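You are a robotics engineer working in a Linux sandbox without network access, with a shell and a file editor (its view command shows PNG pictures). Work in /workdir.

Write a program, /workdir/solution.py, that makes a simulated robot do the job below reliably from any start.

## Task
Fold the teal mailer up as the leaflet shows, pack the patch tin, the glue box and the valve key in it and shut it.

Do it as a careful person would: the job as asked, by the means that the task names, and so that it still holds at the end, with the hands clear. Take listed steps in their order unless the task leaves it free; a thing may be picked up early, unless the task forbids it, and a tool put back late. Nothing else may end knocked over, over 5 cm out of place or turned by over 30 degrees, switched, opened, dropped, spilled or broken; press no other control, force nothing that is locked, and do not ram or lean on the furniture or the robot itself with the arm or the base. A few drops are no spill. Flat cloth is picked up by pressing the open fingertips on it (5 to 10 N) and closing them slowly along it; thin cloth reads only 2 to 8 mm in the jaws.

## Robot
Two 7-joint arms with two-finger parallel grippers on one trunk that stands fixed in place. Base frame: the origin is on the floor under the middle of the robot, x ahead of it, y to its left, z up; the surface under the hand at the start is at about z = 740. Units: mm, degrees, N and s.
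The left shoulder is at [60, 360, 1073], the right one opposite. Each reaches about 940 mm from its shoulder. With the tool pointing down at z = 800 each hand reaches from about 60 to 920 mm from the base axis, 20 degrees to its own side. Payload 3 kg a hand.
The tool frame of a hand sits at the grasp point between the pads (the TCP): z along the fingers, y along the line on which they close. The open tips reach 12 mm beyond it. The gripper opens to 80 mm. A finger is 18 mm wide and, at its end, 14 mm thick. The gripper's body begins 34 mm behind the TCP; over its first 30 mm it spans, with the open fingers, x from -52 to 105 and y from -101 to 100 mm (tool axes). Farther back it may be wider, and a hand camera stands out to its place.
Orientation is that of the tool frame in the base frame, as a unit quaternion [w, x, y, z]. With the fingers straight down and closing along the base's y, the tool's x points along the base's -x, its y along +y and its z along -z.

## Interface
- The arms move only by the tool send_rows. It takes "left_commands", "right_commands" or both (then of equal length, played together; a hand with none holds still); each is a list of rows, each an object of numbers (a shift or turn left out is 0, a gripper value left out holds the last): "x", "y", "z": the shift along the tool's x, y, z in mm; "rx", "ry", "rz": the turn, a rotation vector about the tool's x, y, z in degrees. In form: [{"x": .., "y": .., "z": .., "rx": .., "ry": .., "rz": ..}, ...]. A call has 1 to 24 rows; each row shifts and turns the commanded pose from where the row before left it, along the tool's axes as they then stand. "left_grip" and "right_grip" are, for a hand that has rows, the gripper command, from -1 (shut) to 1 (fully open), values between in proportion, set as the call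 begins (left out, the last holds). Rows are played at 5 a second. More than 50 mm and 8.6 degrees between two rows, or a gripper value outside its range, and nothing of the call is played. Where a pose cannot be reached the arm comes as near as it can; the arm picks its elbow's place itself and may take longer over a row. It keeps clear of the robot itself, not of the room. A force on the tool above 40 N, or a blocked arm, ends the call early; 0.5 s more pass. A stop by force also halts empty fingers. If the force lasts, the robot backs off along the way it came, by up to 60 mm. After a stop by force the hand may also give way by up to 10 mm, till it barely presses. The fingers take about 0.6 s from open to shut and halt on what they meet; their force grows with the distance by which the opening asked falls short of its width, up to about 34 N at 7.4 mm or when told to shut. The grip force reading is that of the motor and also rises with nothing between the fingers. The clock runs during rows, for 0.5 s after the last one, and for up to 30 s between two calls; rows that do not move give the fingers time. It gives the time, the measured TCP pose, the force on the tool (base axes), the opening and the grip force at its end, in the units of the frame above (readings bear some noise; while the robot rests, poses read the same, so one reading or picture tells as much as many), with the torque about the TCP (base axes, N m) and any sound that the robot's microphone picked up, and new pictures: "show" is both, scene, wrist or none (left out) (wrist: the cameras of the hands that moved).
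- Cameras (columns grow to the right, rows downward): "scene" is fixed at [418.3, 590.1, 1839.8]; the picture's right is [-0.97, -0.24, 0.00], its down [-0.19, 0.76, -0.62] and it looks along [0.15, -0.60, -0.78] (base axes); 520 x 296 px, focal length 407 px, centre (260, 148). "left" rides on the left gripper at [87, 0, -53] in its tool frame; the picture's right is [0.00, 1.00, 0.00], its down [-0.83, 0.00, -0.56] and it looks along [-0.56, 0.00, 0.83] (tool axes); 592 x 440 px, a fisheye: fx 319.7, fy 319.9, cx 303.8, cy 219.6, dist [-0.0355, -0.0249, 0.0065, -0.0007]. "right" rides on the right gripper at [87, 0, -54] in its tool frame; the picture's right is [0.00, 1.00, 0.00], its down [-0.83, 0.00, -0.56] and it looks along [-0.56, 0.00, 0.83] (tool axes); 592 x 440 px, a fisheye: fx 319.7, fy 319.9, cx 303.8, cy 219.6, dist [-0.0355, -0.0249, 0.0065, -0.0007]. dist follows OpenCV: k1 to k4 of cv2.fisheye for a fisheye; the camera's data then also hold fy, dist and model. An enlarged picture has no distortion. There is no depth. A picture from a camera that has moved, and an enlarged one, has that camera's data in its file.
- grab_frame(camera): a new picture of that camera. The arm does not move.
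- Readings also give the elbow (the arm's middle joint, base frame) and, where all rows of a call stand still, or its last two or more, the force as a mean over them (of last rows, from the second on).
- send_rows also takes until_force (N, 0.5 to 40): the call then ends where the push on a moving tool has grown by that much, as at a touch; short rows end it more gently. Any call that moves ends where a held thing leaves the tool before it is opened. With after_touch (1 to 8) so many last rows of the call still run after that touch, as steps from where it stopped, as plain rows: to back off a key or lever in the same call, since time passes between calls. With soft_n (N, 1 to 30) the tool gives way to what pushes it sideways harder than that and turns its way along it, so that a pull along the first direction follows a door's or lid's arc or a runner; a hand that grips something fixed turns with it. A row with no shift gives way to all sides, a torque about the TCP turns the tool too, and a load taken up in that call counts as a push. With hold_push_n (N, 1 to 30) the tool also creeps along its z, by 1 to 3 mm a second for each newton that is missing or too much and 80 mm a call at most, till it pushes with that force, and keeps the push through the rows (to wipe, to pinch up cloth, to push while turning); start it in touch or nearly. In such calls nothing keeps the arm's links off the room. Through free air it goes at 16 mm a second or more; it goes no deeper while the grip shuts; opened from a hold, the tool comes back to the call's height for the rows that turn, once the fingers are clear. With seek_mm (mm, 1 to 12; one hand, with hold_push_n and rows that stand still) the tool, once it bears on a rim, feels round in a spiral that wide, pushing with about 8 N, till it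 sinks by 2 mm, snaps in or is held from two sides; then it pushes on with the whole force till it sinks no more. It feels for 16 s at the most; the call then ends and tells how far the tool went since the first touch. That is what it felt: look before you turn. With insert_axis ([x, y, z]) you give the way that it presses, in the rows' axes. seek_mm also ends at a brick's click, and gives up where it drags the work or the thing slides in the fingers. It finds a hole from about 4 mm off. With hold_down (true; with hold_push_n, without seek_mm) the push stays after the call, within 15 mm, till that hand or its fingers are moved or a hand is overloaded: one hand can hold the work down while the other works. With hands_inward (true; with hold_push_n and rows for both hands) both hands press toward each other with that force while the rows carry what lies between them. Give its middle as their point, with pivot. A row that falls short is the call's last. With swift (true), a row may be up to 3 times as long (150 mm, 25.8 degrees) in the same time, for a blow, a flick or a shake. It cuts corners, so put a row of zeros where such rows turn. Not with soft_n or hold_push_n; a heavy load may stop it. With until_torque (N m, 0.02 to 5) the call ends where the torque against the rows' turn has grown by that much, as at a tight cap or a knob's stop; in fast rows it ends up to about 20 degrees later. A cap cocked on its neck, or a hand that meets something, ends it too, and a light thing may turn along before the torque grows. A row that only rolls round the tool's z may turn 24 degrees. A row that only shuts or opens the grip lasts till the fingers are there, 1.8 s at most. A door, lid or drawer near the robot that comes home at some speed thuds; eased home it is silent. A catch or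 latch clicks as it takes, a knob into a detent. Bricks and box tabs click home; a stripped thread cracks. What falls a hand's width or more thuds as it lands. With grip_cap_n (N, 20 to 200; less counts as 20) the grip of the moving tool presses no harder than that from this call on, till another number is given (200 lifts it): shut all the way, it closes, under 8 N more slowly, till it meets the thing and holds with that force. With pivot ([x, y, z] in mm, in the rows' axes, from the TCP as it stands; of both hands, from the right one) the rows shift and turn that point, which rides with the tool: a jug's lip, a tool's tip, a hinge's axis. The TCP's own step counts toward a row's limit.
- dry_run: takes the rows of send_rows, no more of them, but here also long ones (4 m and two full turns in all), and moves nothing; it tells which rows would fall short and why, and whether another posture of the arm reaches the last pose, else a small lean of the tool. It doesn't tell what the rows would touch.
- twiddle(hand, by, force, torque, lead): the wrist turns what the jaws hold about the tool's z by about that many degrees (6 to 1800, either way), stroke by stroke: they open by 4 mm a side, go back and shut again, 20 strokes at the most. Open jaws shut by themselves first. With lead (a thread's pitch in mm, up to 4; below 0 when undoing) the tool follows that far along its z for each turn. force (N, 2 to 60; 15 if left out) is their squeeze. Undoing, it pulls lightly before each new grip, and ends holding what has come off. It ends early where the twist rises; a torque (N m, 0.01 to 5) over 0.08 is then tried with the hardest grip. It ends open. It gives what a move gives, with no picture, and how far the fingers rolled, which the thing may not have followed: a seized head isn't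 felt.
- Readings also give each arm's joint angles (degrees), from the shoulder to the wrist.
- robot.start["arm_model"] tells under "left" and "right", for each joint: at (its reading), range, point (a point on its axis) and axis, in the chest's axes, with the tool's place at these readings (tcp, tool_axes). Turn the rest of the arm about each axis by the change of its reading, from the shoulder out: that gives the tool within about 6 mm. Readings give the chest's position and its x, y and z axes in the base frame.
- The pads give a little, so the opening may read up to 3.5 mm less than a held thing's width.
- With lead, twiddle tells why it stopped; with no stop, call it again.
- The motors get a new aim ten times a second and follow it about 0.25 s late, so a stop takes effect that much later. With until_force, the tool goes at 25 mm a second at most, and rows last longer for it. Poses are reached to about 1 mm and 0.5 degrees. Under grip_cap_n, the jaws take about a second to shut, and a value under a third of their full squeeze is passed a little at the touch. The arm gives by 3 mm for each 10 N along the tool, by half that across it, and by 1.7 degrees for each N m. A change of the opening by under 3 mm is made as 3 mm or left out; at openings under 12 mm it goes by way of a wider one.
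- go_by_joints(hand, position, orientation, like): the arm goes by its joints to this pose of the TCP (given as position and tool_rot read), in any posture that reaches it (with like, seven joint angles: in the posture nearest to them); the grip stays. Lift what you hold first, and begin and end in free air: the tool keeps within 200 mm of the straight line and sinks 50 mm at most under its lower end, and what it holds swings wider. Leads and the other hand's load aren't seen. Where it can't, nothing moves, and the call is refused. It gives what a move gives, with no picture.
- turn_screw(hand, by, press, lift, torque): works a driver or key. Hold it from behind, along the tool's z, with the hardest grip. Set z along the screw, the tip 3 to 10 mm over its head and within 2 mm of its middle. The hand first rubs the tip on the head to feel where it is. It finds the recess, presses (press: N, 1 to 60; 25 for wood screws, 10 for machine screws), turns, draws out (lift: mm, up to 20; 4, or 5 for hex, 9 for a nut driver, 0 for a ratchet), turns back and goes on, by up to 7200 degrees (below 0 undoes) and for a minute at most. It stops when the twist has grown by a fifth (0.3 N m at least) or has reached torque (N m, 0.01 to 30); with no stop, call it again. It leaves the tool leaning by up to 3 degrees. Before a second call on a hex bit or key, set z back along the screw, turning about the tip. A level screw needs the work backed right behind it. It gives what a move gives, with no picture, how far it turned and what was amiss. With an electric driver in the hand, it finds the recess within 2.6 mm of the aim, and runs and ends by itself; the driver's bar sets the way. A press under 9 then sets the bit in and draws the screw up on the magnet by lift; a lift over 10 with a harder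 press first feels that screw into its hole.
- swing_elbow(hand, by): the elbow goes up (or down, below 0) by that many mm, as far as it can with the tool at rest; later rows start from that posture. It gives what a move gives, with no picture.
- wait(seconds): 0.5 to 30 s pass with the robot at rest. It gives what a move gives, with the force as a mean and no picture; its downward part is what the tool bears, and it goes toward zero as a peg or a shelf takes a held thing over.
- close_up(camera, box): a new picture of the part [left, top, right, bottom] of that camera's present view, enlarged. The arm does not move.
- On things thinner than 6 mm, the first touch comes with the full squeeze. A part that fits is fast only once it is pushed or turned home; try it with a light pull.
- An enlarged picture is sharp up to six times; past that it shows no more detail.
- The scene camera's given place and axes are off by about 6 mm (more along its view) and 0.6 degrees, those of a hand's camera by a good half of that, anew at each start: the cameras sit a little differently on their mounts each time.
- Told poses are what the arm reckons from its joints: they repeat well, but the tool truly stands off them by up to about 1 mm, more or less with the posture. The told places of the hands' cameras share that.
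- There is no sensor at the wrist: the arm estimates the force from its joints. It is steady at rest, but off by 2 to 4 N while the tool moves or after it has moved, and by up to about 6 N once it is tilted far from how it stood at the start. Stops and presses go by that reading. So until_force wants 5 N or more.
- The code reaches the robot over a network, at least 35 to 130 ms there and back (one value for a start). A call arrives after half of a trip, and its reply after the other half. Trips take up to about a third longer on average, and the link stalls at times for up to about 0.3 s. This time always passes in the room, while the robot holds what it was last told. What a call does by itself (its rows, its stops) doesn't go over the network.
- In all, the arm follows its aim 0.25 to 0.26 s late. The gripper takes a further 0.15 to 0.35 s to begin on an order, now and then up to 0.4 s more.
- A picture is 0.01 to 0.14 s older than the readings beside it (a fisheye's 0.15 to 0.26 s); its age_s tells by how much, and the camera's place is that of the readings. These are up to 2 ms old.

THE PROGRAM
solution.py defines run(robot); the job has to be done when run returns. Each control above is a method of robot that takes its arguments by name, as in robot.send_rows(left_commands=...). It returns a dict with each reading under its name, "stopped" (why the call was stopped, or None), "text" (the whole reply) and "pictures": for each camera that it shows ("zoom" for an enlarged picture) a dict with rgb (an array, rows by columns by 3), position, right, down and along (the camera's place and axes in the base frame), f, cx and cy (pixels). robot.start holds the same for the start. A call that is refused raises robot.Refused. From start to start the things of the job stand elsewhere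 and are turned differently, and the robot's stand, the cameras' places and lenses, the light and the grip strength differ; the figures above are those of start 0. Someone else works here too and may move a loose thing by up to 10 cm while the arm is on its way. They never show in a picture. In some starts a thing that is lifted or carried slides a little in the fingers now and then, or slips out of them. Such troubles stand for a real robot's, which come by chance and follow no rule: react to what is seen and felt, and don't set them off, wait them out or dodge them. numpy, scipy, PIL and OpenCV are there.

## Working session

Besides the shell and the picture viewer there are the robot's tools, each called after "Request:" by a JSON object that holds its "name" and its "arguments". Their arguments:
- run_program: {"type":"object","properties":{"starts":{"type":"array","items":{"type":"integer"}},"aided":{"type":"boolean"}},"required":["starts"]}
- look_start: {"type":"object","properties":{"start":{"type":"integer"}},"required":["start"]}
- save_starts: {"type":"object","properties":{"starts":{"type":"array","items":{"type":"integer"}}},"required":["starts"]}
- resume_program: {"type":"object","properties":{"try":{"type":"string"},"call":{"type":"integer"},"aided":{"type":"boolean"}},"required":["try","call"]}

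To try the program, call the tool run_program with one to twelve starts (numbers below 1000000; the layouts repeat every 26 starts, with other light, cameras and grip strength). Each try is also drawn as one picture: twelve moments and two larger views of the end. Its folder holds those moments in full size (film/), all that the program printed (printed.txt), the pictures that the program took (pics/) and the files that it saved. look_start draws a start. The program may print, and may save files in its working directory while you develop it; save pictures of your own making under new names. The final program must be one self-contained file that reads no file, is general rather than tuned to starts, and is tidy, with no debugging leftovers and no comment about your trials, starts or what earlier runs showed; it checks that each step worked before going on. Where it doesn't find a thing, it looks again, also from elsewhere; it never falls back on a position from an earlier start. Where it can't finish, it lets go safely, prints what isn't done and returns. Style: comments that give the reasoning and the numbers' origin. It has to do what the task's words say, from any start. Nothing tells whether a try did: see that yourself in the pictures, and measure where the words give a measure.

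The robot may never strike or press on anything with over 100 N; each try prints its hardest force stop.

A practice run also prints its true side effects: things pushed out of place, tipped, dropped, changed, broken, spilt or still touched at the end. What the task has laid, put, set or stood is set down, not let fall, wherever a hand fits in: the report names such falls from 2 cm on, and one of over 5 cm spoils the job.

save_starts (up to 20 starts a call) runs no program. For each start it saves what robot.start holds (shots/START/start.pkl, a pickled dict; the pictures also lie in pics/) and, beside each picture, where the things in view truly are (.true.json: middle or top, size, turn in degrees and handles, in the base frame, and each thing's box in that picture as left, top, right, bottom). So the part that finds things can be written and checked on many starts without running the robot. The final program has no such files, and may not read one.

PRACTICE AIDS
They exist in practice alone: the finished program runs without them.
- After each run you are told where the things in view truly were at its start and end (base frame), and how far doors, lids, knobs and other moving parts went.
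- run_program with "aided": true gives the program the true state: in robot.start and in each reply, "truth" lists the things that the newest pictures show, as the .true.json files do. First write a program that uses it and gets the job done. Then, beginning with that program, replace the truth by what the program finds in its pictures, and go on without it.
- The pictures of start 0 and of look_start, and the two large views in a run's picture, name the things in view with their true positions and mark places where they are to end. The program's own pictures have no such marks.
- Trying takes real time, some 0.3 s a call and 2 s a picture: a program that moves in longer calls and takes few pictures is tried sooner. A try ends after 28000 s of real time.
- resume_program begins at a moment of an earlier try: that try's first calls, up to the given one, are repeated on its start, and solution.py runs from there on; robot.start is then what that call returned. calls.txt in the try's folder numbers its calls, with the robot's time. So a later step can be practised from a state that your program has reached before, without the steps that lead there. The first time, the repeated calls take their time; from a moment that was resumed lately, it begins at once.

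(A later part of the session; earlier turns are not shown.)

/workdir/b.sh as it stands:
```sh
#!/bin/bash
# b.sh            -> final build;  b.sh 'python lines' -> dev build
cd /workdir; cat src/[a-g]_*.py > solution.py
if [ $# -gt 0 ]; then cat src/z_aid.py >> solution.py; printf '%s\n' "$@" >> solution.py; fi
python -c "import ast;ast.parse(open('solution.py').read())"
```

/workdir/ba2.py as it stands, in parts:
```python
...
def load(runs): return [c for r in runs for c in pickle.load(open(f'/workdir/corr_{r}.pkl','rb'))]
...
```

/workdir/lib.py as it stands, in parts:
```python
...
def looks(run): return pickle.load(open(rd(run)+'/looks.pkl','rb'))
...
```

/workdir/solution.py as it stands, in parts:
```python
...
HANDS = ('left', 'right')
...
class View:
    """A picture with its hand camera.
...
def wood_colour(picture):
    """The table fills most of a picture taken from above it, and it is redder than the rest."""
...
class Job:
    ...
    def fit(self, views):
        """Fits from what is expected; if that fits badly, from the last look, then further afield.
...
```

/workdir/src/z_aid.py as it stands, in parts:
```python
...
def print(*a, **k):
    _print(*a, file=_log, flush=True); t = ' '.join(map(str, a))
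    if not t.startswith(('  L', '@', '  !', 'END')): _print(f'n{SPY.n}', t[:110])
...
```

```bash
cd /workdir && cat > t37.py <<'EOF'
import sys,glob,pickle
exec(open('/workdir/solution.py').read().split('# ===== dev only')[0])
def mk(raw): 
    o=[]
    for cam,pic,png,mount in raw:
        p={**pic,'rgb':cv2.imdecode(png,1)}; o.append(View(cam,p,mount.copy(),wood_colour(p)))
    return o
for d in sorted(sum([glob.glob(f'/workdir/runs/{r}_*') for r in sys.argv[1:]],[])):
    L=[l for l in pickle.load(open(d+'/looks.pkl','rb')) if l['kind'] in('look','cal')]; carry=None; out=[]
    for i,l in enumerate(L):
        if l['kind']!='look' or not l['truth']: continue
        first='front wall' in l['doubts']
        if not(first or carry) : continue
        if any('ear' in k for k in l['doubts']) and not first: break
        job=Job.__new__(Job); job.latched=set(); job.mailer=dict(l['prior']); job.doubts=dict(l['doubts']); job.last_seen=carry or L[i-1]['est']
        if first:
            ears={f'{s} front ear':-25 for s in HANDS}; job.mailer.update(ears); job.doubts={**dict.fromkeys(ears,30),'front wall':40}
        else: job.mailer.update({k:carry[k] for k in('front wall','left front ear','right front ear')})
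        ok=job.fit(mk(l['views'])); carry=job.mailer; t=l['truth']
        out.append(('' if ok else 'LOST ')+' '.join(f"{carry[k]-t[k]:+.0f}" for k in('x','front wall','left front ear','right front ear','back wall') if k in t)+f" B{carry['back wall']:.0f}")
    print(d[14:],' | '.join(out),flush=True)
EOF
(python t37.py 085 082 > o1.txt & python t37.py 073 > o2.txt; wait); cat o1.txt o2.txt
```

```text
082_start14 +1 -0 +1 +2 B11 | +1 +0 +1 +1 B66 | +1 +0 +0 +1 B56
082_start16 -0 -1 +1 +1 B12 | -1 -1 +0 +1 B68 | -0 -1 +1 +1 B66
082_start24 +0 -0 +1 +1 B12 | LOST +23 -0 +0 +1 +39 B67 | LOST -16 B67 | LOST -16 B67 | LOST -16 B67 | LOST -16 B67
085_start10 -0 +0 +1 +1 B12 | -0 +0 +0 +0 B67 | -0 -0 +0 -0 B61
085_start20 -0 -1 +0 +1 B12 | +0 -0 -0 -0 B67 | +0 +0 +1 +1 B38 | +0 +6 -2 +0 +16 B57 | +0 -1 -0 -1 B43
085_start24 -0 -0 +1 +1 B11 | -0 +0 -0 +0 B67 | -0 -0 +0 +0 B57
085_start5 -0 +0 +1 +1 B11 | +0 -0 +0 +1 B67 | +0 -0 +0 +1 B64
073_start14 +1 -0 +1 +2 B11 | +1 +0 -0 +1 B67 | +0 +0 +0 +2 B59 | +0 -0 +1 +2 B58
073_start16 -1 -1 +1 +1 B13 | -1 -1 +0 +1 B68 | -0 -0 +1 +1 B62
073_start17 -0 -0 +2 +1 B13 | -0 -1 +0 +1 B68 | -0 -0 +0 +1 B63
073_start18 -0 +0 +1 +1 B12 | -0 -0 +0 +1 B67 | -0 -0 +0 +1 B61
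073_start19 +1 -0 +1 +2 B12 | +1 -0 +0 +0 B67 | +0 -0 -0 -0 -0 B60 | +1 -1 -0 +0 B60
073_start20 +0 -0 +1 +1 B12 | +0 -0 +1 +1 B66
073_start21 -1 -1 +1 +1 B12 | -1 -1 +0 +1 B67 | -1 -0 +0 +1 B61
073_start22 -1 -1 +2 +0 B12 | -1 -1 +0 +0 B68 | -1 -0 +0 +0 B61
073_start23 +0 -0 +0 +1 B13 | +1 -1 -0 +1 B67 | +0 -0 -0 +1 B63
073_start24 -0 -0 +1 +1 B12 | -0 +0 -0 +0 B67 | -0 +0 -0 +1 B59 | -0 -0 +0 +1 B59
073_start25 +1 -0 +1 +1 B12 | +0 -1 +0 +1 B67 | +1 -0 -0 +0 B61
```

```bash
cd /workdir && ./b.sh && python - <<'EOF'
s=open('solution.py').read()
print([i+1 for i,l in enumerate(s.split('\n')) if len(l)>100], len(s.split('\n')))
EOF
python -m pyflakes solution.py 2>/dev/null | head; cp solution.py final_v2.py; rm -rf src_v2; cp -r src src_v2; diff final_v1.py final_v2.py | grep '^>' | cut -c1-110
```

```text
[] 1877
>             values = best[key] + share * doubt * np.linspace(-1, 1, 9)
>             if key in PANELS:  # even pressed flat, a crease springs back to less than this
>                 values = np.minimum(values, 110)
>             best = max(({**best, key: value} for value in values), key=merit)
>         The arm is a spring of about 2.3 N/mm. It lands slowly, or the knock would stop it. Under a
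>         hard press or flat fingertips the force can jump, so each hold leans, and goes only as deep
>         as it needs to keep the card from slipping."""
>         heights = [*np.arange(start - 3, 1.5, -3), 1, 0, 0, *span(-1, -depth, 1.5)]
>         self.go([reach_with(offset, vec(*point) + height * Z, axes) for height in heights],
>                 still=1, retries=2)
>         if self.measured[0][2] - self.aim[0][2] < depth / 3:
> def set_after(angle):
>     """Folded card springs back: it keeps about 0.55 of any bend beyond the first 10°.
> 
>     Held bent for some seconds, it keeps 0.63."""
>     return 0.55 * (angle - 10)
>         if not self.fit(self.pictures):
>             # With both hands free, it can be sought from above, and then be looked at once more.
>             if names != HANDS or not self.fit(self.overview(LOOKOUTS[0])):
>                 raise Trouble('the mailer is not to be seen')
>             self.pictures = self.pictures_of_mailer(names)
>         if best[1] < 0.3:  # even the shut mailer shows half of the edges that the model expects
>             return False
>         return True
>         """Presses the open fingers on the flat blank's floor panel with about 10 N and drags it.
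>         hand = self.hand('left', {**self.mailer, 'yaw': 0.0})
>         shift = 1.1 * vec(goal['x'] - self.mailer['x'], goal['y'] - self.mailer['y'], 0)
>         parts = np.linspace(0, 1, 12 * loops + 2)[1:]
>         # The fingertips ride on their edges. A lean towards 70°, across the line from the shoulder,
>         # costs no reach.
>         edge, start = (-FINGER_X, 0, TIP), turn(Z, -spin / 2) @ tool(70, 70, 35)
>         hand.come_to((110 * Z, start), OPEN)
>         hand.press(CARD * Z, edge, start, 3.5, start=6)
>         spot = hand.aim[0] + start @ edge
>         self.mailer = {**self.mailer, **goal}
>         hand.go([reach_with(edge, spot + part * shift + 15 * (turn(Z, 360 * loops * part) @ X - X),
>                             turn(Z, part * spin) @ start) for part in parts],
>                 step=9, swing=3, still=1, retries=0)
>         holding, start = tool(-180, BACK, 12), under_front(WALL_U, lever, 0, 10)
>         hold.press((85, 0, CARD), (FINGER_X, 0, TIP), holding, 4.5)
>         hold.press((36, 22, CARD), (FINGER_X, 0, TIP), holding, 9, start=14)  # against a 7 N push
>         self.expect({f'{side} front ear': -25 for side in HANDS})  # the flaps brush them outward
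>             on_floor = tool(0, LEFT, 20)  # between the walls the hand can only lean sideways
>             hold.come_to((vec(-8, -20, 110), on_floor), OPEN)
>             hold.press((-8, 30, CARD), (0, OPEN / 2 + FINGER_Y, TIP), on_floor, 4.5, start=17)
>         hold.press((0, 197, CARD), (FINGER_X, 0, TIP), on_flap, 5.5)
>     def hold_front_wall(self, hold):
>         front = self.mailer['front wall']
>         hold.come_to(shifted(astride_front_wall(front), -10, 20, 70), 40)
>         hold.go([astride_front_wall(front, 35), astride_front_wall(front)], step=15)
>         self.pinch(hold, CARD)
> 
>     def leave_front_wall(self, hold):
>         hold.grip(40)
>         hold.go(astride_front_wall(self.mailer['front wall'], 45), step=20)
>         hold.shift(0, 40, 50)
> 
>     def push_in(self, goal):
>         """Moves the half-folded mailer over the table by its front wall."""
>         self.hold_front_wall(self.pair('right')[1])
>         self.mailer = {**self.mailer, **goal}
>         _, hold = self.pair('right')
>         hold.go(astride_front_wall(self.mailer['front wall']), step=12, swing=3, still=1)
>         self.leave_front_wall(hold)
> 
>         self.hold_front_wall(hold)
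>         self.leave_front_wall(hold)
>         self.expect({'tuck': set_after(138)}, 40)
>             tuck = set_after(69)
>         So it is pushed round, pinched towards the lid and held there while its crease sets: at
>         157°, to rest near 94°. If that was too little, it is pinched flat on the lid, at 172°."""
>         angle = 157 if self.mailer[f'{side} wing'] < 45 else 172
>                     self.slide, self.at_edge(), tries=8)
>         self.ensure('push the mailer in', lambda: self.lies_at(self.further_in(), 15),
>                     self.push_in, self.further_in())
>                         self.fold_side_wall, side, tries=4)
```

Request:
{"name": "run_program", "arguments": {"starts": [50,66,71,29,46,27,33,41,43,47], "aided": false}}

```text
start 50: the program ran to its end; ended at 1067 s after 526 calls; force stops 0; side effects: none; picture: runs/086_start50/film.png
truly, at the start (base frame, mm): teal mailer middle [496.0, -48.0, 742.0], turned -115.0 degrees; patch tin middle [456.0, 175.0, 748.0], turned 81.0 degrees; teal mailer inside top [500.0, -49.0, 743.0], turned -115.0 degrees; glue box middle [509.0, -456.0, 748.0], turned 37.0 degrees; valve key middle [571.0, -349.0, 748.0], turned -155.0 degrees; teal mailer left front ear middle [469.0, 83.0, 742.0], turned to 0.0 degrees (shut 90.0, open 0.0); teal mailer left outer wall middle [545.0, 59.0, 742.0], turned to 0.0 degrees (shut 90.0, open 0.0); teal mailer left wall top middle [559.0, 89.0, 742.0], turned to -0.0 degrees (shut 90.0, open 0.0); teal mailer front wall middle [423.0, -14.0, 742.0], turned to -0.0 degrees (shut 90.0, open 0.0); teal mailer left inner wall middle [572.0, 117.0, 742.0], turned to -0.0 degrees (shut 90.0, open 0.0); teal mailer left back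 ear middle [613.0, 17.0, 741.0], turned to 0.0 degrees (shut 90.0, open 0.0); teal mailer back wall middle [570.0, -81.0, 741.0], turned to -0.0 degrees (shut 90.0, open 0.0); teal mailer right inner wall middle [421.0, -213.0, 742.0], turned to -0.0 degrees (shut 90.0, open 0.0); teal mailer right front ear middle [380.0, -112.0, 742.0], turned to 0.0 degrees (shut 90.0, open 0.0); teal mailer right wall top middle [434.0, -184.0, 742.0], turned to -0.0 degrees (shut 90.0, open 0.0); teal mailer right back ear middle [523.0, -178.0, 741.0], turned to -0.0 degrees (shut 90.0, open 0.0)
truly, at the end (base frame, mm): teal mailer right wall top middle [565.0, -84.0, 800.0], turned to 84.1 degrees (shut 90.0, open 0.0); teal mailer left wall top middle [566.0, 87.0, 800.0], turned to 81.6 degrees (shut 90.0, open 0.0); teal mailer right outer wall middle [565.0, -87.0, 771.0], turned to 89.5 degrees (shut 90.0, open 0.0); teal mailer left outer wall middle [566.0, 90.0, 771.0], turned to 89.6 degrees (shut 90.0, open 0.0); teal mailer right inner wall middle [565.0, -80.0, 772.0], turned to 95.2 degrees (shut 90.0, open 0.0); teal mailer left inner wall middle [566.0, 83.0, 772.0], turned to 97.6 degrees (shut 90.0, open 0.0); teal mailer left lid wing middle [567.0, 77.0, 776.0], turned to 94.1 degrees (shut 90.0, open 0.0); teal mailer lid middle [566.0, 1.0, 797.0], turned to 91.3 degrees (shut 90.0, open 0.0); teal mailer front wall middle [514.0, 2.0, 770.0], turned to 89.1 degrees (shut 90.0, open 0.0); teal mailer tuck flap middle [517.0, 2.0, 769.0], turned to 88.2 degrees (shut 90.0, open 0.0); teal mailer back wall middle [616.0, 1.0, 771.0], turned to 91.3 degrees (shut 90.0, open 0.0); leaflet middle [875.0, -132.0, 873.0], turned -101.0 degrees
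truly, parts that move: teal mailer left front ear turns from 90 (shut) to 0 (open) degrees: 0 at the start, -52.6 to 172 on the way, 89.4 at the end; teal mailer left outer wall turns from 90 (shut) to 0 (open) degrees: 0 at the start, 0 to 90.4 on the way, 89.6 at the end; teal mailer left wall top turns from 90 (shut) to 0 (open) degrees: -0 at the start, -0.1 to 94.6 on the way, 81.6 at the end; teal mailer front wall turns from 90 (shut) to 0 (open) degrees: -0 at the start, -0 to 153.1 on the way, 89.1 at the end; teal mailer left inner wall turns from 90 (shut) to 0 (open) degrees: -0 at the start, -0 to 110.5 on the way, 97.6 at the end; teal mailer left back ear turns from 90 (shut) to 0 (open) degrees: 0 at the start, -5.5 to 90 on the way, 89.4 at the end; teal mailer back wall turns from 90 (shut) to 0 (open) degrees: -0 at the start, -0 to 91.3 on the way, 91.3 at the end; teal mailer right inner wall turns from 90 (shut) to 0 (open) degrees: -0 at the start, -0 to 110.1 on the way, 95.2 at the end
The mailer is folded, packed and shut.

start 66: the program ran to its end; ended at 1148 s after 578 calls; force stops 0; side effects: none; picture: runs/086_start66/film.png
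truly, at the start (base frame, mm): teal mailer middle [580.0, -56.0, 742.0], turned -116.0 degrees; patch tin middle [461.0, 148.0, 748.0], turned -58.0 degrees; teal mailer inside top [584.0, -58.0, 743.0], turned -116.0 degrees; glue box middle [438.0, -360.0, 748.0], turned 147.0 degrees; valve key middle [661.0, -338.0, 748.0], turned -146.0 degrees; teal mailer left front ear middle [557.0, 75.0, 742.0], turned to 0.0 degrees (shut 90.0, open 0.0); teal mailer left wall top middle [647.0, 78.0, 742.0], turned to -0.0 degrees (shut 90.0, open 0.0); teal mailer left outer wall middle [632.0, 49.0, 742.0], turned to 0.0 degrees (shut 90.0, open 0.0); teal mailer left inner wall middle [661.0, 106.0, 742.0], turned to -0.0 degrees (shut 90.0, open 0.0); teal mailer right inner wall middle [500.0, -219.0, 742.0], turned to -0.0 degrees (shut 90.0, open 0.0); teal mailer right wall top middle [514.0, -191.0, 742.0], turned to -0.0 degrees (shut 90.0, open 0.0); teal mailer front wall middle [509.0, -21.0, 742.0], turned to -0.0 degrees (shut 90.0, open 0.0); teal mailer left back ear middle [699.0, 5.0, 741.0], turned to 0.0 degrees (shut 90.0, open 0.0); teal mailer right outer wall middle [528.0, -162.0, 742.0], turned to 0.0 degrees (shut 90.0, open 0.0); teal mailer right front ear middle [462.0, -118.0, 742.0], turned to 0.0 degrees (shut 90.0, open 0.0); teal mailer right back ear middle [604.0, -188.0, 741.0], turned to -0.0 degrees (shut 90.0, open 0.0)
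truly, at the end (base frame, mm): teal mailer left wall top middle [566.0, 82.0, 800.0], turned to 80.6 degrees (shut 90.0, open 0.0); teal mailer right wall top middle [571.0, -88.0, 800.0], turned to 81.3 degrees (shut 90.0, open 0.0); teal mailer left outer wall middle [566.0, 86.0, 771.0], turned to 89.6 degrees (shut 90.0, open 0.0); teal mailer right outer wall middle [571.0, -91.0, 771.0], turned to 89.6 degrees (shut 90.0, open 0.0); teal mailer left inner wall middle [566.0, 78.0, 772.0], turned to 98.6 degrees (shut 90.0, open 0.0); teal mailer right inner wall middle [571.0, -84.0, 772.0], turned to 97.9 degrees (shut 90.0, open 0.0); teal mailer left lid wing middle [567.0, 73.0, 776.0], turned to 93.9 degrees (shut 90.0, open 0.0); teal mailer lid middle [569.0, -3.0, 797.0], turned to 91.3 degrees (shut 90.0, open 0.0); teal mailer front wall middle [517.0, -4.0, 770.0], turned to 89.1 degrees (shut 90.0, open 0.0); teal mailer tuck flap middle [520.0, -4.0, 769.0], turned to 88.2 degrees (shut 90.0, open 0.0); teal mailer back wall middle [619.0, -1.0, 771.0], turned to 91.3 degrees (shut 90.0, open 0.0)
truly, parts that move: teal mailer left front ear turns from 90 (shut) to 0 (open) degrees: 0 at the start, -36.8 to 172 on the way, 89.4 at the end; teal mailer left wall top turns from 90 (shut) to 0 (open) degrees: -0 at the start, -0.1 to 96.3 on the way, 80.6 at the end; teal mailer left outer wall turns from 90 (shut) to 0 (open) degrees: 0 at the start, 0 to 90.4 on the way, 89.6 at the end; teal mailer left inner wall turns from 90 (shut) to 0 (open) degrees: -0 at the start, -0 to 110.6 on the way, 98.6 at the end; teal mailer right inner wall turns from 90 (shut) to 0 (open) degrees: -0 at the start, -0 to 110.7 on the way, 97.9 at the end; teal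 mailer right wall top turns from 90 (shut) to 0 (open) degrees: -0 at the start, -0 to 99.4 on the way, 81.3 at the end; teal mailer front wall turns from 90 (shut) to 0 (open) degrees: -0 at the start, -0 to 148.9 on the way, 89.1 at the end; teal mailer left back ear turns from 90 (shut) to 0 (open) degrees: 0 at the start, -5.9 to 90 on the way, 89.5 at the end
While trying to pack the glue box: stopped in row 2 (right hand): the held thing left the tool; the commanded pose is now the measured one
The mailer is folded, packed and shut.

start 71: the program ran to its end; ended at 1085 s after 507 calls; force stops 0; side effects: none; picture: runs/086_start71/film.png
truly, at the start (base frame, mm): teal mailer middle [465.0, -114.0, 742.0], turned -124.0 degrees; patch tin middle [541.0, 251.0, 748.0], turned 120.0 degrees; teal mailer inside top [468.0, -117.0, 743.0], turned -124.0 degrees; glue box middle [412.0, -436.0, 748.0], turned -118.0 degrees; valve key middle [647.0, -468.0, 748.0], turned -46.0 degrees; teal mailer right lid wing middle [544.0, -284.0, 741.0], turned to 0.0 degrees (shut 90.0, open 0.0); teal mailer right back ear middle [471.0, -248.0, 741.0], turned to -0.0 degrees (shut 90.0, open 0.0); teal mailer right inner wall middle [364.0, -266.0, 742.0], turned to -0.0 degrees (shut 90.0, open 0.0); teal mailer right wall top middle [382.0, -239.0, 742.0], turned to -0.0 degrees (shut 90.0, open 0.0); teal mailer right outer wall middle [400.0, -212.0, 742.0], turned to 0.0 degrees (shut 90.0, open 0.0); teal mailer left front ear middle [458.0, 19.0, 742.0], turned to 0.0 degrees (shut 90.0, open 0.0); teal mailer front wall middle [398.0, -70.0, 741.0], turned to -0.0 degrees (shut 90.0, open 0.0); teal mailer lid middle [598.0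, -203.0, 741.0], turned to 0.0 degrees (shut 90.0, open 0.0); teal mailer left outer wall middle [529.0, -17.0, 742.0], turned to 0.0 degrees (shut 90.0, open 0.0); teal mailer left wall top middle [547.0, 10.0, 742.0], turned to -0.0 degrees (shut 90.0, open 0.0); teal mailer tuck flap middle [660.0, -244.0, 741.0], turned to 0.0 degrees (shut 90.0, open 0.0)
truly, at the end (base frame, mm): teal mailer right wall top middle [566.0, -86.0, 800.0], turned to 81.1 degrees (shut 90.0, open 0.0); teal mailer left wall top middle [561.0, 84.0, 800.0], turned to 83.9 degrees (shut 90.0, open 0.0); teal mailer right outer wall middle [566.0, -90.0, 771.0], turned to 89.6 degrees (shut 90.0, open 0.0); teal mailer left outer wall middle [561.0, 87.0, 771.0], turned to 89.5 degrees (shut 90.0, open 0.0); teal mailer right inner wall middle [566.0, -82.0, 772.0], turned to 98.1 degrees (shut 90.0, open 0.0); teal mailer left inner wall middle [561.0, 80.0, 772.0], turned to 95.3 degrees (shut 90.0, open 0.0); teal mailer left lid wing middle [563.0, 74.0, 776.0], turned to 94.1 degrees (shut 90.0, open 0.0); teal mailer lid middle [564.0, -1.0, 797.0], turned to 91.3 degrees (shut 90.0, open 0.0); teal mailer front wall middle [512.0, -3.0, 770.0], turned to 89.1 degrees (shut 90.0, open 0.0); teal mailer tuck flap middle [515.0, -3.0, 769.0], turned to 88.2 degrees (shut 90.0, open 0.0); teal mailer back wall middle [615.0, 0.0, 771.0], turned to 91.3 degrees (shut 90.0, open 0.0); leaflet middle [928.0, -200.0, 873.0], turned -84.0 degrees
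truly, parts that move: teal mailer right lid wing turns from 90 (shut) to 0 (open) degrees: 0 at the start, -0.5 to 157.1 on the way, 94 at the end; teal mailer right back ear turns from 90 (shut) to 0 (open) degrees: -0 at the start, -1.1 to 90 on the way, 89.5 at the end; teal mailer right inner wall turns from 90 (shut) to 0 (open) degrees: -0 at the start, -0 to 99.2 on the way, 98.1 at the end; teal mailer right wall top turns from 90 (shut) to 0 (open) degrees: -0 at the start, -0 to 99.4 on the way, 81.1 at the end; teal mailer right outer wall turns from 90 (shut) to 0 (open) degrees: 0 at the start, 0 to 90.4 on the way, 89.6 at the end; teal mailer left front ear turns from 90 (shut) to 0 (open) degrees: 0 at the start, -51.8 to 172 on the way, 89.4 at the end; teal mailer front wall turns from 90 (shut) to 0 (open) degrees: -0 at the start, -0 to 152.9 on the way, 89.1 at the end; teal mailer lid turns from 90 (shut) to 0 (open) degrees: 0 at the start, -2.6 to 91.3 on the way, 91.3 at the end
The mailer is folded, packed and shut.

start 29: the program ran to its end; ended at 1134 s after 570 calls; force stops 0; side effects: none; picture: runs/086_start29/film.png
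truly, at the start (base frame, mm): teal mailer middle [523.0, -224.0, 742.0], turned -81.0 degrees; patch tin middle [540.0, 140.0, 748.0], turned 179.0 degrees; teal mailer inside top [527.0, -223.0, 743.0], turned -81.0 degrees; glue box middle [500.0, -507.0, 748.0], turned 54.0 degrees; valve key middle [701.0, -490.0, 748.0], turned 128.0 degrees; teal mailer left inner wall middle [494.0, -45.0, 742.0], turned to -0.0 degrees (shut 90.0, open 0.0); teal mailer left wall top middle [499.0, -76.0, 742.0], turned to -0.0 degrees (shut 90.0, open 0.0); teal mailer left outer wall middle [504.0, -108.0, 742.0], turned to 0.0 degrees (shut 90.0, open 0.0); teal mailer left front ear middle [428.0, -131.0, 742.0], turned to 0.0 degrees (shut 90.0, open 0.0); teal mailer left back ear middle [584.0, -105.0, 742.0], turned to -0.0 degrees (shut 90.0, open 0.0); teal mailer right front ear middle [462.0, -343.0, 741.0], turned to 0.0 degrees (shut 90.0, open 0.0); teal mailer right inner wall middle [552.0, -403.0, 742.0], turned to -0.0 degrees (shut 90.0, open 0.0); teal mailer right wall top middle [547.0, -372.0, 742.0], turned to -0.0 degrees (shut 90.0, open 0.0); teal mailer right outer wall middle [542.0, -340.0, 742.0], turned to 0.0 degrees (shut 90.0, open 0.0); teal mailer left lid wing middle [665.0, -101.0, 741.0], turned to 0.0 degrees (shut 90.0, open 0.0); teal mailer front wall middle [444.0, -237.0, 742.0], turned to -0.0 degrees (shut 90.0, open 0.0)
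truly, at the end (base frame, mm): teal mailer right wall top middle [570.0, -86.0, 800.0], turned to 84.3 degrees (shut 90.0, open 0.0); teal mailer left wall top middle [568.0, 85.0, 800.0], turned to 81.1 degrees (shut 90.0, open 0.0); teal mailer right outer wall middle [570.0, -89.0, 771.0], turned to 89.5 degrees (shut 90.0, open 0.0); teal mailer left outer wall middle [568.0, 88.0, 771.0], turned to 89.6 degrees (shut 90.0, open 0.0); teal mailer right inner wall middle [570.0, -82.0, 772.0], turned to 95.0 degrees (shut 90.0, open 0.0); teal mailer left inner wall middle [568.0, 81.0, 772.0], turned to 98.1 degrees (shut 90.0, open 0.0); teal mailer left lid wing middle [569.0, 75.0, 776.0], turned to 94.2 degrees (shut 90.0, open 0.0); teal mailer lid middle [569.0, 0.0, 797.0], turned to 91.3 degrees (shut 90.0, open 0.0); teal mailer front wall middle [517.0, -1.0, 770.0], turned to 89.1 degrees (shut 90.0, open 0.0); teal mailer tuck flap middle [520.0, -1.0, 769.0], turned to 88.2 degrees (shut 90.0, open 0.0); teal mailer back wall middle [620.0, 0.0, 771.0], turned to 91.3 degrees (shut 90.0, open 0.0); leaflet middle [931.0, -287.0, 873.0], turned -109.0 degrees
truly, parts that move: teal mailer left inner wall turns from 90 (shut) to 0 (open) degrees: -0 at the start, -0 to 110.5 on the way, 98.1 at the end; teal mailer left wall top turns from 90 (shut) to 0 (open) degrees: -0 at the start, -0.1 to 94.5 on the way, 81.1 at the end; teal mailer left outer wall turns from 90 (shut) to 0 (open) degrees: 0 at the start, 0 to 90.4 on the way, 89.6 at the end; teal mailer left front ear turns from 90 (shut) to 0 (open) degrees: 0 at the start, -52.5 to 172 on the way, 89.4 at the end; teal mailer left back ear turns from 90 (shut) to 0 (open) degrees: -0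 at the start, -5.3 to 90 on the way, 89.4 at the end; teal mailer right front ear turns from 90 (shut) to 0 (open) degrees: 0 at the start, -50.9 to 172 on the way, 89.4 at the end; teal mailer right inner wall turns from 90 (shut) to 0 (open) degrees: -0 at the start, -0 to 109.3 on the way, 95 at the end; teal mailer right wall top turns from 90 (shut) to 0 (open) degrees: -0 at the start, -0 to 99.4 on the way, 84.3 at the end
While trying to set the patch tin aside: the fingers closed to 0.0 mm
The mailer is folded, packed and shut.

start 46: the program ran to its end; ended at 1030 s after 511 calls; force stops 0; side effects: none; picture: runs/086_start46/film.png
truly, at the start (base frame, mm): teal mailer middle [611.0, -97.0, 742.0], turned -103.0 degrees; patch tin middle [688.0, 248.0, 748.0], turned -17.0 degrees; teal mailer inside top [615.0, -98.0, 743.0], turned -103.0 degrees; glue box middle [668.0, -336.0, 748.0], turned -2.0 degrees; valve key middle [843.0, -316.0, 748.0], turned -76.0 degrees; teal mailer left inner wall middle [652.0, 80.0, 742.0], turned to -0.0 degrees (shut 90.0, open 0.0); teal mailer left wall top middle [645.0, 49.0, 742.0], turned to -0.0 degrees (shut 90.0, open 0.0); teal mailer left outer wall middle [638.0, 17.0, 742.0], turned to 0.0 degrees (shut 90.0, open 0.0); teal mailer left front ear middle [559.0, 25.0, 742.0], turned to 0.0 degrees (shut 90.0, open 0.0); teal mailer right inner wall middle [570.0, -274.0, 742.0], turned to -0.0 degrees (shut 90.0, open 0.0); teal mailer right wall top middle [578.0, -243.0, 742.0], turned to -0.0 degrees (shut 90.0, open 0.0); teal mailer left back ear middle [713.0, -10.0, 742.0], turned to 0.0 degrees (shut 90.0, open 0.0); teal mailer right outer wall middle [585.0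, -211.0, 742.0], turned to 0.0 degrees (shut 90.0, open 0.0); teal mailer right front ear middle [510.0, -184.0, 742.0], turned to 0.0 degrees (shut 90.0, open 0.0); teal mailer right back ear middle [664.0, -220.0, 741.0], turned to -0.0 degrees (shut 90.0, open 0.0); teal mailer left lid wing middle [789.0, -38.0, 741.0], turned to 0.0 degrees (shut 90.0, open 0.0)
truly, at the end (base frame, mm): teal mailer right wall top middle [565.0, -90.0, 800.0], turned to 84.5 degrees (shut 90.0, open 0.0); teal mailer left wall top middle [569.0, 80.0, 800.0], turned to 83.4 degrees (shut 90.0, open 0.0); teal mailer right outer wall middle [565.0, -94.0, 771.0], turned to 89.5 degrees (shut 90.0, open 0.0); teal mailer left outer wall middle [569.0, 83.0, 771.0], turned to 89.6 degrees (shut 90.0, open 0.0); teal mailer right inner wall middle [565.0, -87.0, 772.0], turned to 94.8 degrees (shut 90.0, open 0.0); teal mailer left inner wall middle [569.0, 76.0, 772.0], turned to 95.8 degrees (shut 90.0, open 0.0); teal mailer left lid wing middle [570.0, 70.0, 776.0], turned to 93.2 degrees (shut 90.0, open 0.0); teal mailer lid middle [568.0, -5.0, 797.0], turned to 91.3 degrees (shut 90.0, open 0.0); teal mailer front wall middle [515.0, -4.0, 770.0], turned to 89.1 degrees (shut 90.0, open 0.0); teal mailer tuck flap middle [518.0, -4.0, 769.0], turned to 88.2 degrees (shut 90.0, open 0.0); teal mailer back wall middle [618.0, -6.0, 771.0], turned to 91.3 degrees (shut 90.0, open 0.0)
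truly, parts that move: teal mailer left inner wall turns from 90 (shut) to 0 (open) degrees: -0 at the start, -0.1 to 110.6 on the way, 95.8 at the end; teal mailer left wall top turns from 90 (shut) to 0 (open) degrees: -0 at the start, -0 to 97.5 on the way, 83.4 at the end; teal mailer left outer wall turns from 90 (shut) to 0 (open) degrees: 0 at the start, 0 to 90.4 on the way, 89.6 at the end; teal mailer left front ear turns from 90 (shut) to 0 (open) degrees: 0 at the start, -32.6 to 172 on the way, 89.4 at the end; teal mailer right inner wall turns from 90 (shut) to 0 (open) degrees: -0 at the start, -0 to 108.6 on the way, 94.8 at the end; teal mailer right wall top turns from 90 (shut) to 0 (open) degrees: -0 at the start, -0 to 99.3 on the way, 84.5 at the end; teal mailer left back ear turns from 90 (shut) to 0 (open) degrees: 0 at the start, -7.4 to 90 on the way, 89.4 at the end; teal mailer right outer wall turns from 90 (shut) to 0 (open) degrees: 0 at the start, 0 to 90.4 on the way, 89.5 at the end
The mailer is folded, packed and shut.

start 27: the program ran to its end; ended at 1244 s after 635 calls; force stops 0; side effects: none; picture: runs/086_start27/film.png
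truly, at the start (base frame, mm): teal mailer middle [470.0, -61.0, 742.0], turned -106.0 degrees; patch tin middle [402.0, 141.0, 748.0], turned 94.0 degrees; teal mailer inside top [474.0, -62.0, 743.0], turned -106.0 degrees; glue box middle [490.0, -322.0, 748.0], turned 66.0 degrees; valve key middle [447.0, -501.0, 748.0], turned -4.0 degrees; teal mailer left back ear middle [576.0, 21.0, 741.0], turned to 0.0 degrees (shut 90.0, open 0.0); teal mailer left lid wing middle [651.0, -10.0, 741.0], turned to 0.0 degrees (shut 90.0, open 0.0); teal mailer left outer wall middle [502.0, 52.0, 742.0], turned to 0.0 degrees (shut 90.0, open 0.0); teal mailer left wall top middle [511.0, 83.0, 742.0], turned to -0.0 degrees (shut 90.0, open 0.0); teal mailer left inner wall middle [520.0, 113.0, 742.0], turned to -0.0 degrees (shut 90.0, open 0.0); teal mailer back wall middle [548.0, -83.0, 741.0], turned to -0.0 degrees (shut 90.0, open 0.0); teal mailer lid middle [624.0, -105.0, 741.0], turned to 0.0 degrees (shut 90.0, open 0.0); teal mailer left front ear middle [424.0, 64.0, 742.0], turned to 0.0 degrees (shut 90.0, open 0.0); teal mailer tuck flap middle [696.0, -125.0, 741.0], turned to 0.0 degrees (shut 90.0, open 0.0); teal mailer front wall middle [393.0, -39.0, 742.0], turned to -0.0 degrees (shut 90.0, open 0.0); teal mailer right inner wall middle [421.0, -236.0, 742.0], turned to -0.0 degrees (shut 90.0, open 0.0)
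truly, at the end (base frame, mm): teal mailer left wall top middle [565.0, 85.0, 800.0], turned to 84.4 degrees (shut 90.0, open 0.0); teal mailer right wall top middle [565.0, -86.0, 800.0], turned to 87.9 degrees (shut 90.0, open 0.0); teal mailer left outer wall middle [565.0, 88.0, 771.0], turned to 89.5 degrees (shut 90.0, open 0.0); teal mailer right outer wall middle [565.0, -89.0, 771.0], turned to 89.5 degrees (shut 90.0, open 0.0); teal mailer left inner wall middle [565.0, 81.0, 772.0], turned to 94.9 degrees (shut 90.0, open 0.0); teal mailer right inner wall middle [565.0, -82.0, 772.0], turned to 91.4 degrees (shut 90.0, open 0.0); teal mailer left lid wing middle [566.0, 75.0, 776.0], turned to 93.8 degrees (shut 90.0, open 0.0); teal mailer lid middle [566.0, -1.0, 797.0], turned to 91.3 degrees (shut 90.0, open 0.0); teal mailer front wall middle [513.0, -1.0, 770.0], turned to 89.1 degrees (shut 90.0, open 0.0); teal mailer tuck flap middle [516.0, -1.0, 769.0], turned to 88.2 degrees (shut 90.0, open 0.0); teal mailer back wall middle [616.0, -1.0, 771.0], turned to 91.3 degrees (shut 90.0, open 0.0); leaflet middle [912.0, -58.0, 873.0], turned -87.0 degrees
truly, parts that move: teal mailer left back ear turns from 90 (shut) to 0 (open) degrees: 0 at the start, -5.3 to 90 on the way, 89.5 at the end; teal mailer left lid wing turns from 90 (shut) to 0 (open) degrees: 0 at the start, 0 to 156.8 on the way, 93.8 at the end; teal mailer left outer wall turns from 90 (shut) to 0 (open) degrees: 0 at the start, 0 to 90.4 on the way, 89.5 at the end; teal mailer left wall top turns from 90 (shut) to 0 (open) degrees: -0 at the start, -0.1 to 95.9 on the way, 84.4 at the end; teal mailer left inner wall turns from 90 (shut) to 0 (open) degrees: -0 at the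 start, -0 to 110.1 on the way, 94.9 at the end; teal mailer back wall turns from 90 (shut) to 0 (open) degrees: -0 at the start, -0 to 91.3 on the way, 91.3 at the end; teal mailer lid turns from 90 (shut) to 0 (open) degrees: 0 at the start, -2.7 to 91.3 on the way, 91.3 at the end; teal mailer left front ear turns from 90 (shut) to 0 (open) degrees: 0 at the start, -52.8 to 172 on the way, 89.4 at the end
While trying to pack the glue box: stopped in row 18 (right hand): the held thing left the tool; the commanded pose is now the measured one
While trying to pack the valve key: stopped in row 16 (right hand): the held thing left the tool; the commanded pose is now the measured one
The mailer is folded, packed and shut.

start 33: the program ran to its end; ended at 1128 s after 560 calls; force stops 1, the hardest at 40 N; side effects: none; picture: runs/086_start33/film.png
truly, at the start (base frame, mm): teal mailer middle [580.0, -29.0, 742.0], turned -91.0 degrees; patch tin middle [483.0, 162.0, 748.0], turned 170.0 degrees; teal mailer inside top [584.0, -29.0, 743.0], turned -91.0 degrees; glue box middle [481.0, -317.0, 748.0], turned 36.0 degrees; valve key middle [596.0, -383.0, 748.0], turned -120.0 degrees; teal mailer left front ear middle [503.0, 80.0, 742.0], turned to 0.0 degrees (shut 90.0, open 0.0); teal mailer front wall middle [500.0, -27.0, 742.0], turned to -0.0 degrees (shut 90.0, open 0.0); teal mailer left outer wall middle [582.0, 88.0, 742.0], turned to 0.0 degrees (shut 90.0, open 0.0); teal mailer left wall top middle [583.0, 121.0, 742.0], turned to -0.0 degrees (shut 90.0, open 0.0); teal mailer left inner wall middle [584.0, 152.0, 742.0], turned to -0.0 degrees (shut 90.0, open 0.0); teal mailer left back ear middle [661.0,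 77.0, 741.0], turned to 0.0 degrees (shut 90.0, open 0.0); teal mailer right front ear middle [499.0, -135.0, 742.0], turned to 0.0 degrees (shut 90.0, open 0.0); teal mailer back wall middle [661.0, -31.0, 741.0], turned to -0.0 degrees (shut 90.0, open 0.0); teal mailer right outer wall middle [577.0, -147.0, 742.0], turned to 0.0 degrees (shut 90.0, open 0.0); teal mailer right wall top middle [577.0, -179.0, 742.0], turned to -0.0 degrees (shut 90.0, open 0.0); teal mailer left lid wing middle [742.0, 66.0, 741.0], turned to 0.0 degrees (shut 90.0, open 0.0)
truly, at the end (base frame, mm): teal mailer right wall top middle [566.0, -83.0, 800.0], turned to 85.8 degrees (shut 90.0, open 0.0); teal mailer left wall top middle [560.0, 88.0, 800.0], turned to 84.2 degrees (shut 90.0, open 0.0); teal mailer right outer wall middle [566.0, -86.0, 771.0], turned to 89.5 degrees (shut 90.0, open 0.0); teal mailer left outer wall middle [560.0, 91.0, 771.0], turned to 89.5 degrees (shut 90.0, open 0.0); teal mailer right inner wall middle [566.0, -79.0, 772.0], turned to 93.5 degrees (shut 90.0, open 0.0); teal mailer left inner wall middle [560.0, 84.0, 772.0], turned to 95.0 degrees (shut 90.0, open 0.0); teal mailer left lid wing middle [561.0, 78.0, 776.0], turned to 93.9 degrees (shut 90.0, open 0.0); teal mailer lid middle [563.0, 3.0, 797.0], turned to 91.3 degrees (shut 90.0, open 0.0); teal mailer front wall middle [511.0, 1.0, 770.0], turned to 89.1 degrees (shut 90.0, open 0.0); teal mailer tuck flap middle [514.0, 1.0, 769.0], turned to 88.2 degrees (shut 90.0, open 0.0); teal mailer back wall middle [614.0, 5.0, 771.0], turned to 91.3 degrees (shut 90.0, open 0.0)
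truly, parts that move: teal mailer left front ear turns from 90 (shut) to 0 (open) degrees: 0 at the start, -33.2 to 172 on the way, 89.4 at the end; teal mailer front wall turns from 90 (shut) to 0 (open) degrees: -0 at the start, -0 to 148.2 on the way, 89.1 at the end; teal mailer left outer wall turns from 90 (shut) to 0 (open) degrees: 0 at the start, 0 to 90.4 on the way, 89.5 at the end; teal mailer left wall top turns from 90 (shut) to 0 (open) degrees: -0 at the start, -0.1 to 95.3 on the way, 84.2 at the end; teal mailer left inner wall turns from 90 (shut) to 0 (open) degrees: -0 at the start, -0 to 110 on the way, 95 at the end; teal mailer left back ear turns from 90 (shut) to 0 (open) degrees: 0 at the start, -6.4 to 90 on the way, 89.5 at the end; teal mailer right front ear turns from 90 (shut) to 0 (open) degrees: 0 at the start, -33.2 to 172 on the way, 89.4 at the end; teal mailer back wall turns from 90 (shut) to 0 (open) degrees: -0 at the start, -0 to 91.3 on the way, 91.3 at the end
While trying to set the valve key aside: the fingers closed to 0.0 mm
The mailer is folded, packed and shut.

start 41: the program ran to its end; ended at 1028 s after 511 calls; force stops 0; side effects: none; picture: runs/086_start41/film.png
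truly, at the start (base frame, mm): teal mailer middle [571.0, 51.0, 742.0], turned -90.0 degrees; patch tin middle [810.0, 338.0, 748.0], turned 35.0 degrees; teal mailer inside top [575.0, 51.0, 743.0], turned -90.0 degrees; glue box middle [575.0, -289.0, 748.0], turned 49.0 degrees; valve key middle [660.0, -222.0, 748.0], turned -101.0 degrees; teal mailer right inner wall middle [570.0, -131.0, 742.0], turned to -0.0 degrees (shut 90.0, open 0.0); teal mailer left inner wall middle [573.0, 232.0, 742.0], turned to -0.0 degrees (shut 90.0, open 0.0); teal mailer left wall top middle [573.0, 200.0, 742.0], turned to -0.0 degrees (shut 90.0, open 0.0); teal mailer right wall top middle [570.0, -99.0, 742.0], turned to -0.0 degrees (shut 90.0, open 0.0); teal mailer left back ear middle [651.0, 157.0, 741.0], turned to 0.0 degrees (shut 90.0, open 0.0); teal mailer left outer wall middle [572.0, 168.0, 742.0], turned to 0.0 degrees (shut 90.0, open 0.0); teal mailer left lid wing middle [732.0, 147.0, 741.0], turned to 0.0 degrees (shut 90.0, open 0.0); teal mailer right outer wall middle [570.0, -67.0, 742.0], turned to 0.0 degrees (shut 90.0, open 0.0); teal mailer right back ear middle [649.0, -58.0, 741.0], turned to -0.0 degrees (shut 90.0, open 0.0); teal mailer right front ear middle [491.0, -56.0, 742.0], turned to 0.0 degrees (shut 90.0, open 0.0); teal mailer left front ear middle [493.0, 159.0, 742.0], turned to 0.0 degrees (shut 90.0, open 0.0)
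truly, at the end (base frame, mm): teal mailer left wall top middle [570.0, 85.0, 800.0], turned to 82.5 degrees (shut 90.0, open 0.0); teal mailer right wall top middle [572.0, -85.0, 800.0], turned to 81.9 degrees (shut 90.0, open 0.0); teal mailer left outer wall middle [570.0, 89.0, 771.0], turned to 89.6 degrees (shut 90.0, open 0.0); teal mailer right outer wall middle [572.0, -88.0, 771.0], turned to 89.6 degrees (shut 90.0, open 0.0); teal mailer left inner wall middle [570.0, 82.0, 772.0], turned to 96.8 degrees (shut 90.0, open 0.0); teal mailer right inner wall middle [572.0, -81.0, 772.0], turned to 97.3 degrees (shut 90.0, open 0.0); teal mailer left lid wing middle [571.0, 76.0, 776.0], turned to 94.6 degrees (shut 90.0, open 0.0); teal mailer lid middle [571.0, 0.0, 797.0], turned to 91.3 degrees (shut 90.0, open 0.0); teal mailer front wall middle [519.0, 0.0, 770.0], turned to 89.1 degrees (shut 90.0, open 0.0); teal mailer tuck flap middle [522.0, 0.0, 769.0], turned to 88.2 degrees (shut 90.0, open 0.0); teal mailer back wall middle [622.0, 1.0, 771.0], turned to 91.3 degrees (shut 90.0, open 0.0)
truly, parts that move: teal mailer right inner wall turns from 90 (shut) to 0 (open) degrees: -0 at the start, -0 to 110.3 on the way, 97.3 at the end; teal mailer left inner wall turns from 90 (shut) to 0 (open) degrees: -0 at the start, -0 to 110.3 on the way, 96.8 at the end; teal mailer left wall top turns from 90 (shut) to 0 (open) degrees: -0 at the start, -0.1 to 94.6 on the way, 82.5 at the end; teal mailer right wall top turns from 90 (shut) to 0 (open) degrees: -0 at the start, -0 to 99.5 on the way, 81.9 at the end; teal mailer left back ear turns from 90 (shut) to 0 (open) degrees: 0 at the start, -5.4 to 90 on the way, 89.5 at the end; teal mailer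 left outer wall turns from 90 (shut) to 0 (open) degrees: 0 at the start, 0 to 90.4 on the way, 89.6 at the end; teal mailer left lid wing turns from 90 (shut) to 0 (open) degrees: 0 at the start, 0 to 157.9 on the way, 94.6 at the end; teal mailer right outer wall turns from 90 (shut) to 0 (open) degrees: 0 at the start, 0 to 90.4 on the way, 89.6 at the end
The mailer is folded, packed and shut.

start 43: the program ran to its end; ended at 1048 s after 526 calls; force stops 0; side effects: none; picture: runs/086_start43/film.png
truly, at the start (base frame, mm): teal mailer middle [613.0, -23.0, 742.0], turned -74.0 degrees; patch tin middle [765.0, 284.0, 748.0], turned -12.0 degrees; teal mailer inside top [617.0, -22.0, 743.0], turned -74.0 degrees; glue box middle [597.0, -361.0, 748.0], turned 78.0 degrees; valve key middle [527.0, -245.0, 748.0], turned -136.0 degrees; teal mailer left back ear middle [660.0, 102.0, 741.0], turned to 0.0 degrees (shut 90.0, open 0.0); teal mailer left lid wing middle [740.0, 115.0, 741.0], turned to 0.0 degrees (shut 90.0, open 0.0); teal mailer left inner wall middle [563.0, 152.0, 742.0], turned to -0.0 degrees (shut 90.0, open 0.0); teal mailer left wall top middle [572.0, 122.0, 742.0], turned to -0.0 degrees (shut 90.0, open 0.0); teal mailer left outer wall middle [581.0, 90.0, 742.0], turned to 0.0 degrees (shut 90.0, open 0.0); teal mailer back wall middle [690.0, -1.0, 741.0], turned to -0.0 degrees (shut 90.0, open 0.0); teal mailer lid middle [766.0, 21.0, 741.0], turned to 0.0 degrees (shut 90.0, open 0.0); teal mailer left front ear middle [507.0, 59.0, 742.0], turned to 0.0 degrees (shut 90.0, open 0.0); teal mailer tuck flap middle [838.0, 41.0, 741.0], turned to 0.0 degrees (shut 90.0, open 0.0); teal mailer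 right inner wall middle [662.0, -197.0, 742.0], turned to -0.0 degrees (shut 90.0, open 0.0); teal mailer right wall top middle [653.0, -167.0, 742.0], turned to -0.0 degrees (shut 90.0, open 0.0)
truly, at the end (base frame, mm): teal mailer right wall top middle [570.0, -84.0, 800.0], turned to 81.1 degrees (shut 90.0, open 0.0); teal mailer left wall top middle [568.0, 86.0, 800.0], turned to 82.5 degrees (shut 90.0, open 0.0); teal mailer right outer wall middle [570.0, -87.0, 771.0], turned to 89.6 degrees (shut 90.0, open 0.0); teal mailer left outer wall middle [568.0, 90.0, 771.0], turned to 89.6 degrees (shut 90.0, open 0.0); teal mailer right inner wall middle [569.0, -80.0, 772.0], turned to 98.1 degrees (shut 90.0, open 0.0); teal mailer left inner wall middle [568.0, 82.0, 772.0], turned to 96.8 degrees (shut 90.0, open 0.0); teal mailer left lid wing middle [569.0, 76.0, 776.0], turned to 94.3 degrees (shut 90.0, open 0.0); teal mailer lid middle [569.0, 1.0, 797.0], turned to 91.3 degrees (shut 90.0, open 0.0); teal mailer front wall middle [517.0, 1.0, 770.0], turned to 89.1 degrees (shut 90.0, open 0.0); teal mailer tuck flap middle [520.0, 1.0, 769.0], turned to 88.2 degrees (shut 90.0, open 0.0); teal mailer back wall middle [619.0, 2.0, 771.0], turned to 91.3 degrees (shut 90.0, open 0.0)
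truly, parts that move: teal mailer left back ear turns from 90 (shut) to 0 (open) degrees: 0 at the start, -5.7 to 90 on the way, 89.5 at the end; teal mailer left lid wing turns from 90 (shut) to 0 (open) degrees: 0 at the start, 0 to 157.4 on the way, 94.3 at the end; teal mailer left inner wall turns from 90 (shut) to 0 (open) degrees: -0 at the start, -0 to 110.8 on the way, 96.8 at the end; teal mailer left wall top turns from 90 (shut) to 0 (open) degrees: -0 at the start, -0.1 to 91.6 on the way, 82.5 at the end; teal mailer left outer wall turns from 90 (shut) to 0 (open) degrees: 0 at the start, 0 to 90.4 on the way, 89.6 at the end; teal mailer back wall turns from 90 (shut) to 0 (open) degrees: -0 at the start, -0 to 91.3 on the way, 91.3 at the end; teal mailer lid turns from 90 (shut) to 0 (open) degrees: 0 at the start, -3.2 to 91.3 on the way, 91.3 at the end; teal mailer left front ear turns from 90 (shut) to 0 (open) degrees: 0 at the start, -29.2 to 172 on the way, 89.4 at the end
The mailer is folded, packed and shut.

start 47: the program ran to its end; ended at 1069 s after 528 calls; force stops 1, the hardest at 40 N; side effects: none; picture: runs/086_start47/film.png
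truly, at the start (base frame, mm): teal mailer middle [579.0, -91.0, 742.0], turned -63.0 degrees; patch tin middle [666.0, 224.0, 748.0], turned -27.0 degrees; teal mailer inside top [583.0, -89.0, 743.0], turned -63.0 degrees; glue box middle [561.0, -323.0, 748.0], turned 174.0 degrees; valve key middle [546.0, -438.0, 748.0], turned -2.0 degrees; teal mailer left inner wall middle [497.0, 71.0, 742.0], turned to -0.0 degrees (shut 90.0, open 0.0); teal mailer left wall top middle [511.0, 43.0, 742.0], turned to -0.0 degrees (shut 90.0, open 0.0); teal mailer left back ear middle [601.0, 41.0, 741.0], turned to 0.0 degrees (shut 90.0, open 0.0); teal mailer left outer wall middle [526.0, 14.0, 742.0], turned to 0.0 degrees (shut 90.0, open 0.0); teal mailer left lid wing middle [677.0, 69.0, 741.0], turned to 0.0 degrees (shut 90.0, open 0.0); teal mailer left front ear middle [460.0, -31.0, 742.0], turned to 0.0 degrees (shut 90.0, open 0.0); teal mailer back wall middle [651.0, -54.0, 741.0], turned to -0.0 degrees (shut 90.0, open 0.0); teal mailer lid middle [721.0, -18.0, 741.0], turned to 0.0 degrees (shut 90.0, open 0.0); teal mailer right front ear middle [558.0, -223.0, 742.0], turned to 0.0 degrees (shut 90.0, open 0.0); teal mailer front wall middle [508.0, -127.0, 742.0], turned to -0.0 degrees (shut 90.0, open 0.0); teal mailer tuck flap middle [788.0, 16.0, 741.0], turned to 0.0 degrees (shut 90.0, open 0.0)
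truly, at the end (base frame, mm): teal mailer right wall top middle [568.0, -86.0, 800.0], turned to 83.2 degrees (shut 90.0, open 0.0); teal mailer left wall top middle [570.0, 85.0, 800.0], turned to 82.0 degrees (shut 90.0, open 0.0); teal mailer right outer wall middle [567.0, -89.0, 771.0], turned to 89.6 degrees (shut 90.0, open 0.0); teal mailer left outer wall middle [570.0, 88.0, 771.0], turned to 89.6 degrees (shut 90.0, open 0.0); teal mailer right inner wall middle [568.0, -82.0, 772.0], turned to 96.1 degrees (shut 90.0, open 0.0); teal mailer left inner wall middle [570.0, 81.0, 772.0], turned to 97.2 degrees (shut 90.0, open 0.0); teal mailer left lid wing middle [571.0, 75.0, 776.0], turned to 93.8 degrees (shut 90.0, open 0.0); teal mailer lid middle [569.0, 0.0, 797.0], turned to 91.3 degrees (shut 90.0, open 0.0); teal mailer front wall middle [517.0, 0.0, 770.0], turned to 89.1 degrees (shut 90.0, open 0.0); teal mailer tuck flap middle [520.0, 0.0, 769.0], turned to 88.2 degrees (shut 90.0, open 0.0); teal mailer back wall middle [620.0, -1.0, 771.0], turned to 91.3 degrees (shut 90.0, open 0.0); leaflet middle [920.0, -183.0, 873.0], turned -97.0 degrees
truly, parts that move: teal mailer left inner wall turns from 90 (shut) to 0 (open) degrees: -0 at the start, -0 to 110.4 on the way, 97.2 at the end; teal mailer left wall top turns from 90 (shut) to 0 (open) degrees: -0 at the start, -0.1 to 96.3 on the way, 82 at the end; teal mailer left back ear turns from 90 (shut) to 0 (open) degrees: 0 at the start, -5.9 to 90 on the way, 89.5 at the end; teal mailer left outer wall turns from 90 (shut) to 0 (open) degrees: 0 at the start, 0 to 90.4 on the way, 89.6 at the end; teal mailer left lid wing turns from 90 (shut) to 0 (open) degrees: 0 at the start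, 0 to 156.8 on the way, 93.8 at the end; teal mailer left front ear turns from 90 (shut) to 0 (open) degrees: 0 at the start, -28.5 to 172 on the way, 89.4 at the end; teal mailer back wall turns from 90 (shut) to 0 (open) degrees: -0 at the start, -0 to 91.3 on the way, 91.3 at the end; teal mailer lid turns from 90 (shut) to 0 (open) degrees: 0 at the start, -2.9 to 91.3 on the way, 91.3 at the end
The mailer is folded, packed and shut.
```

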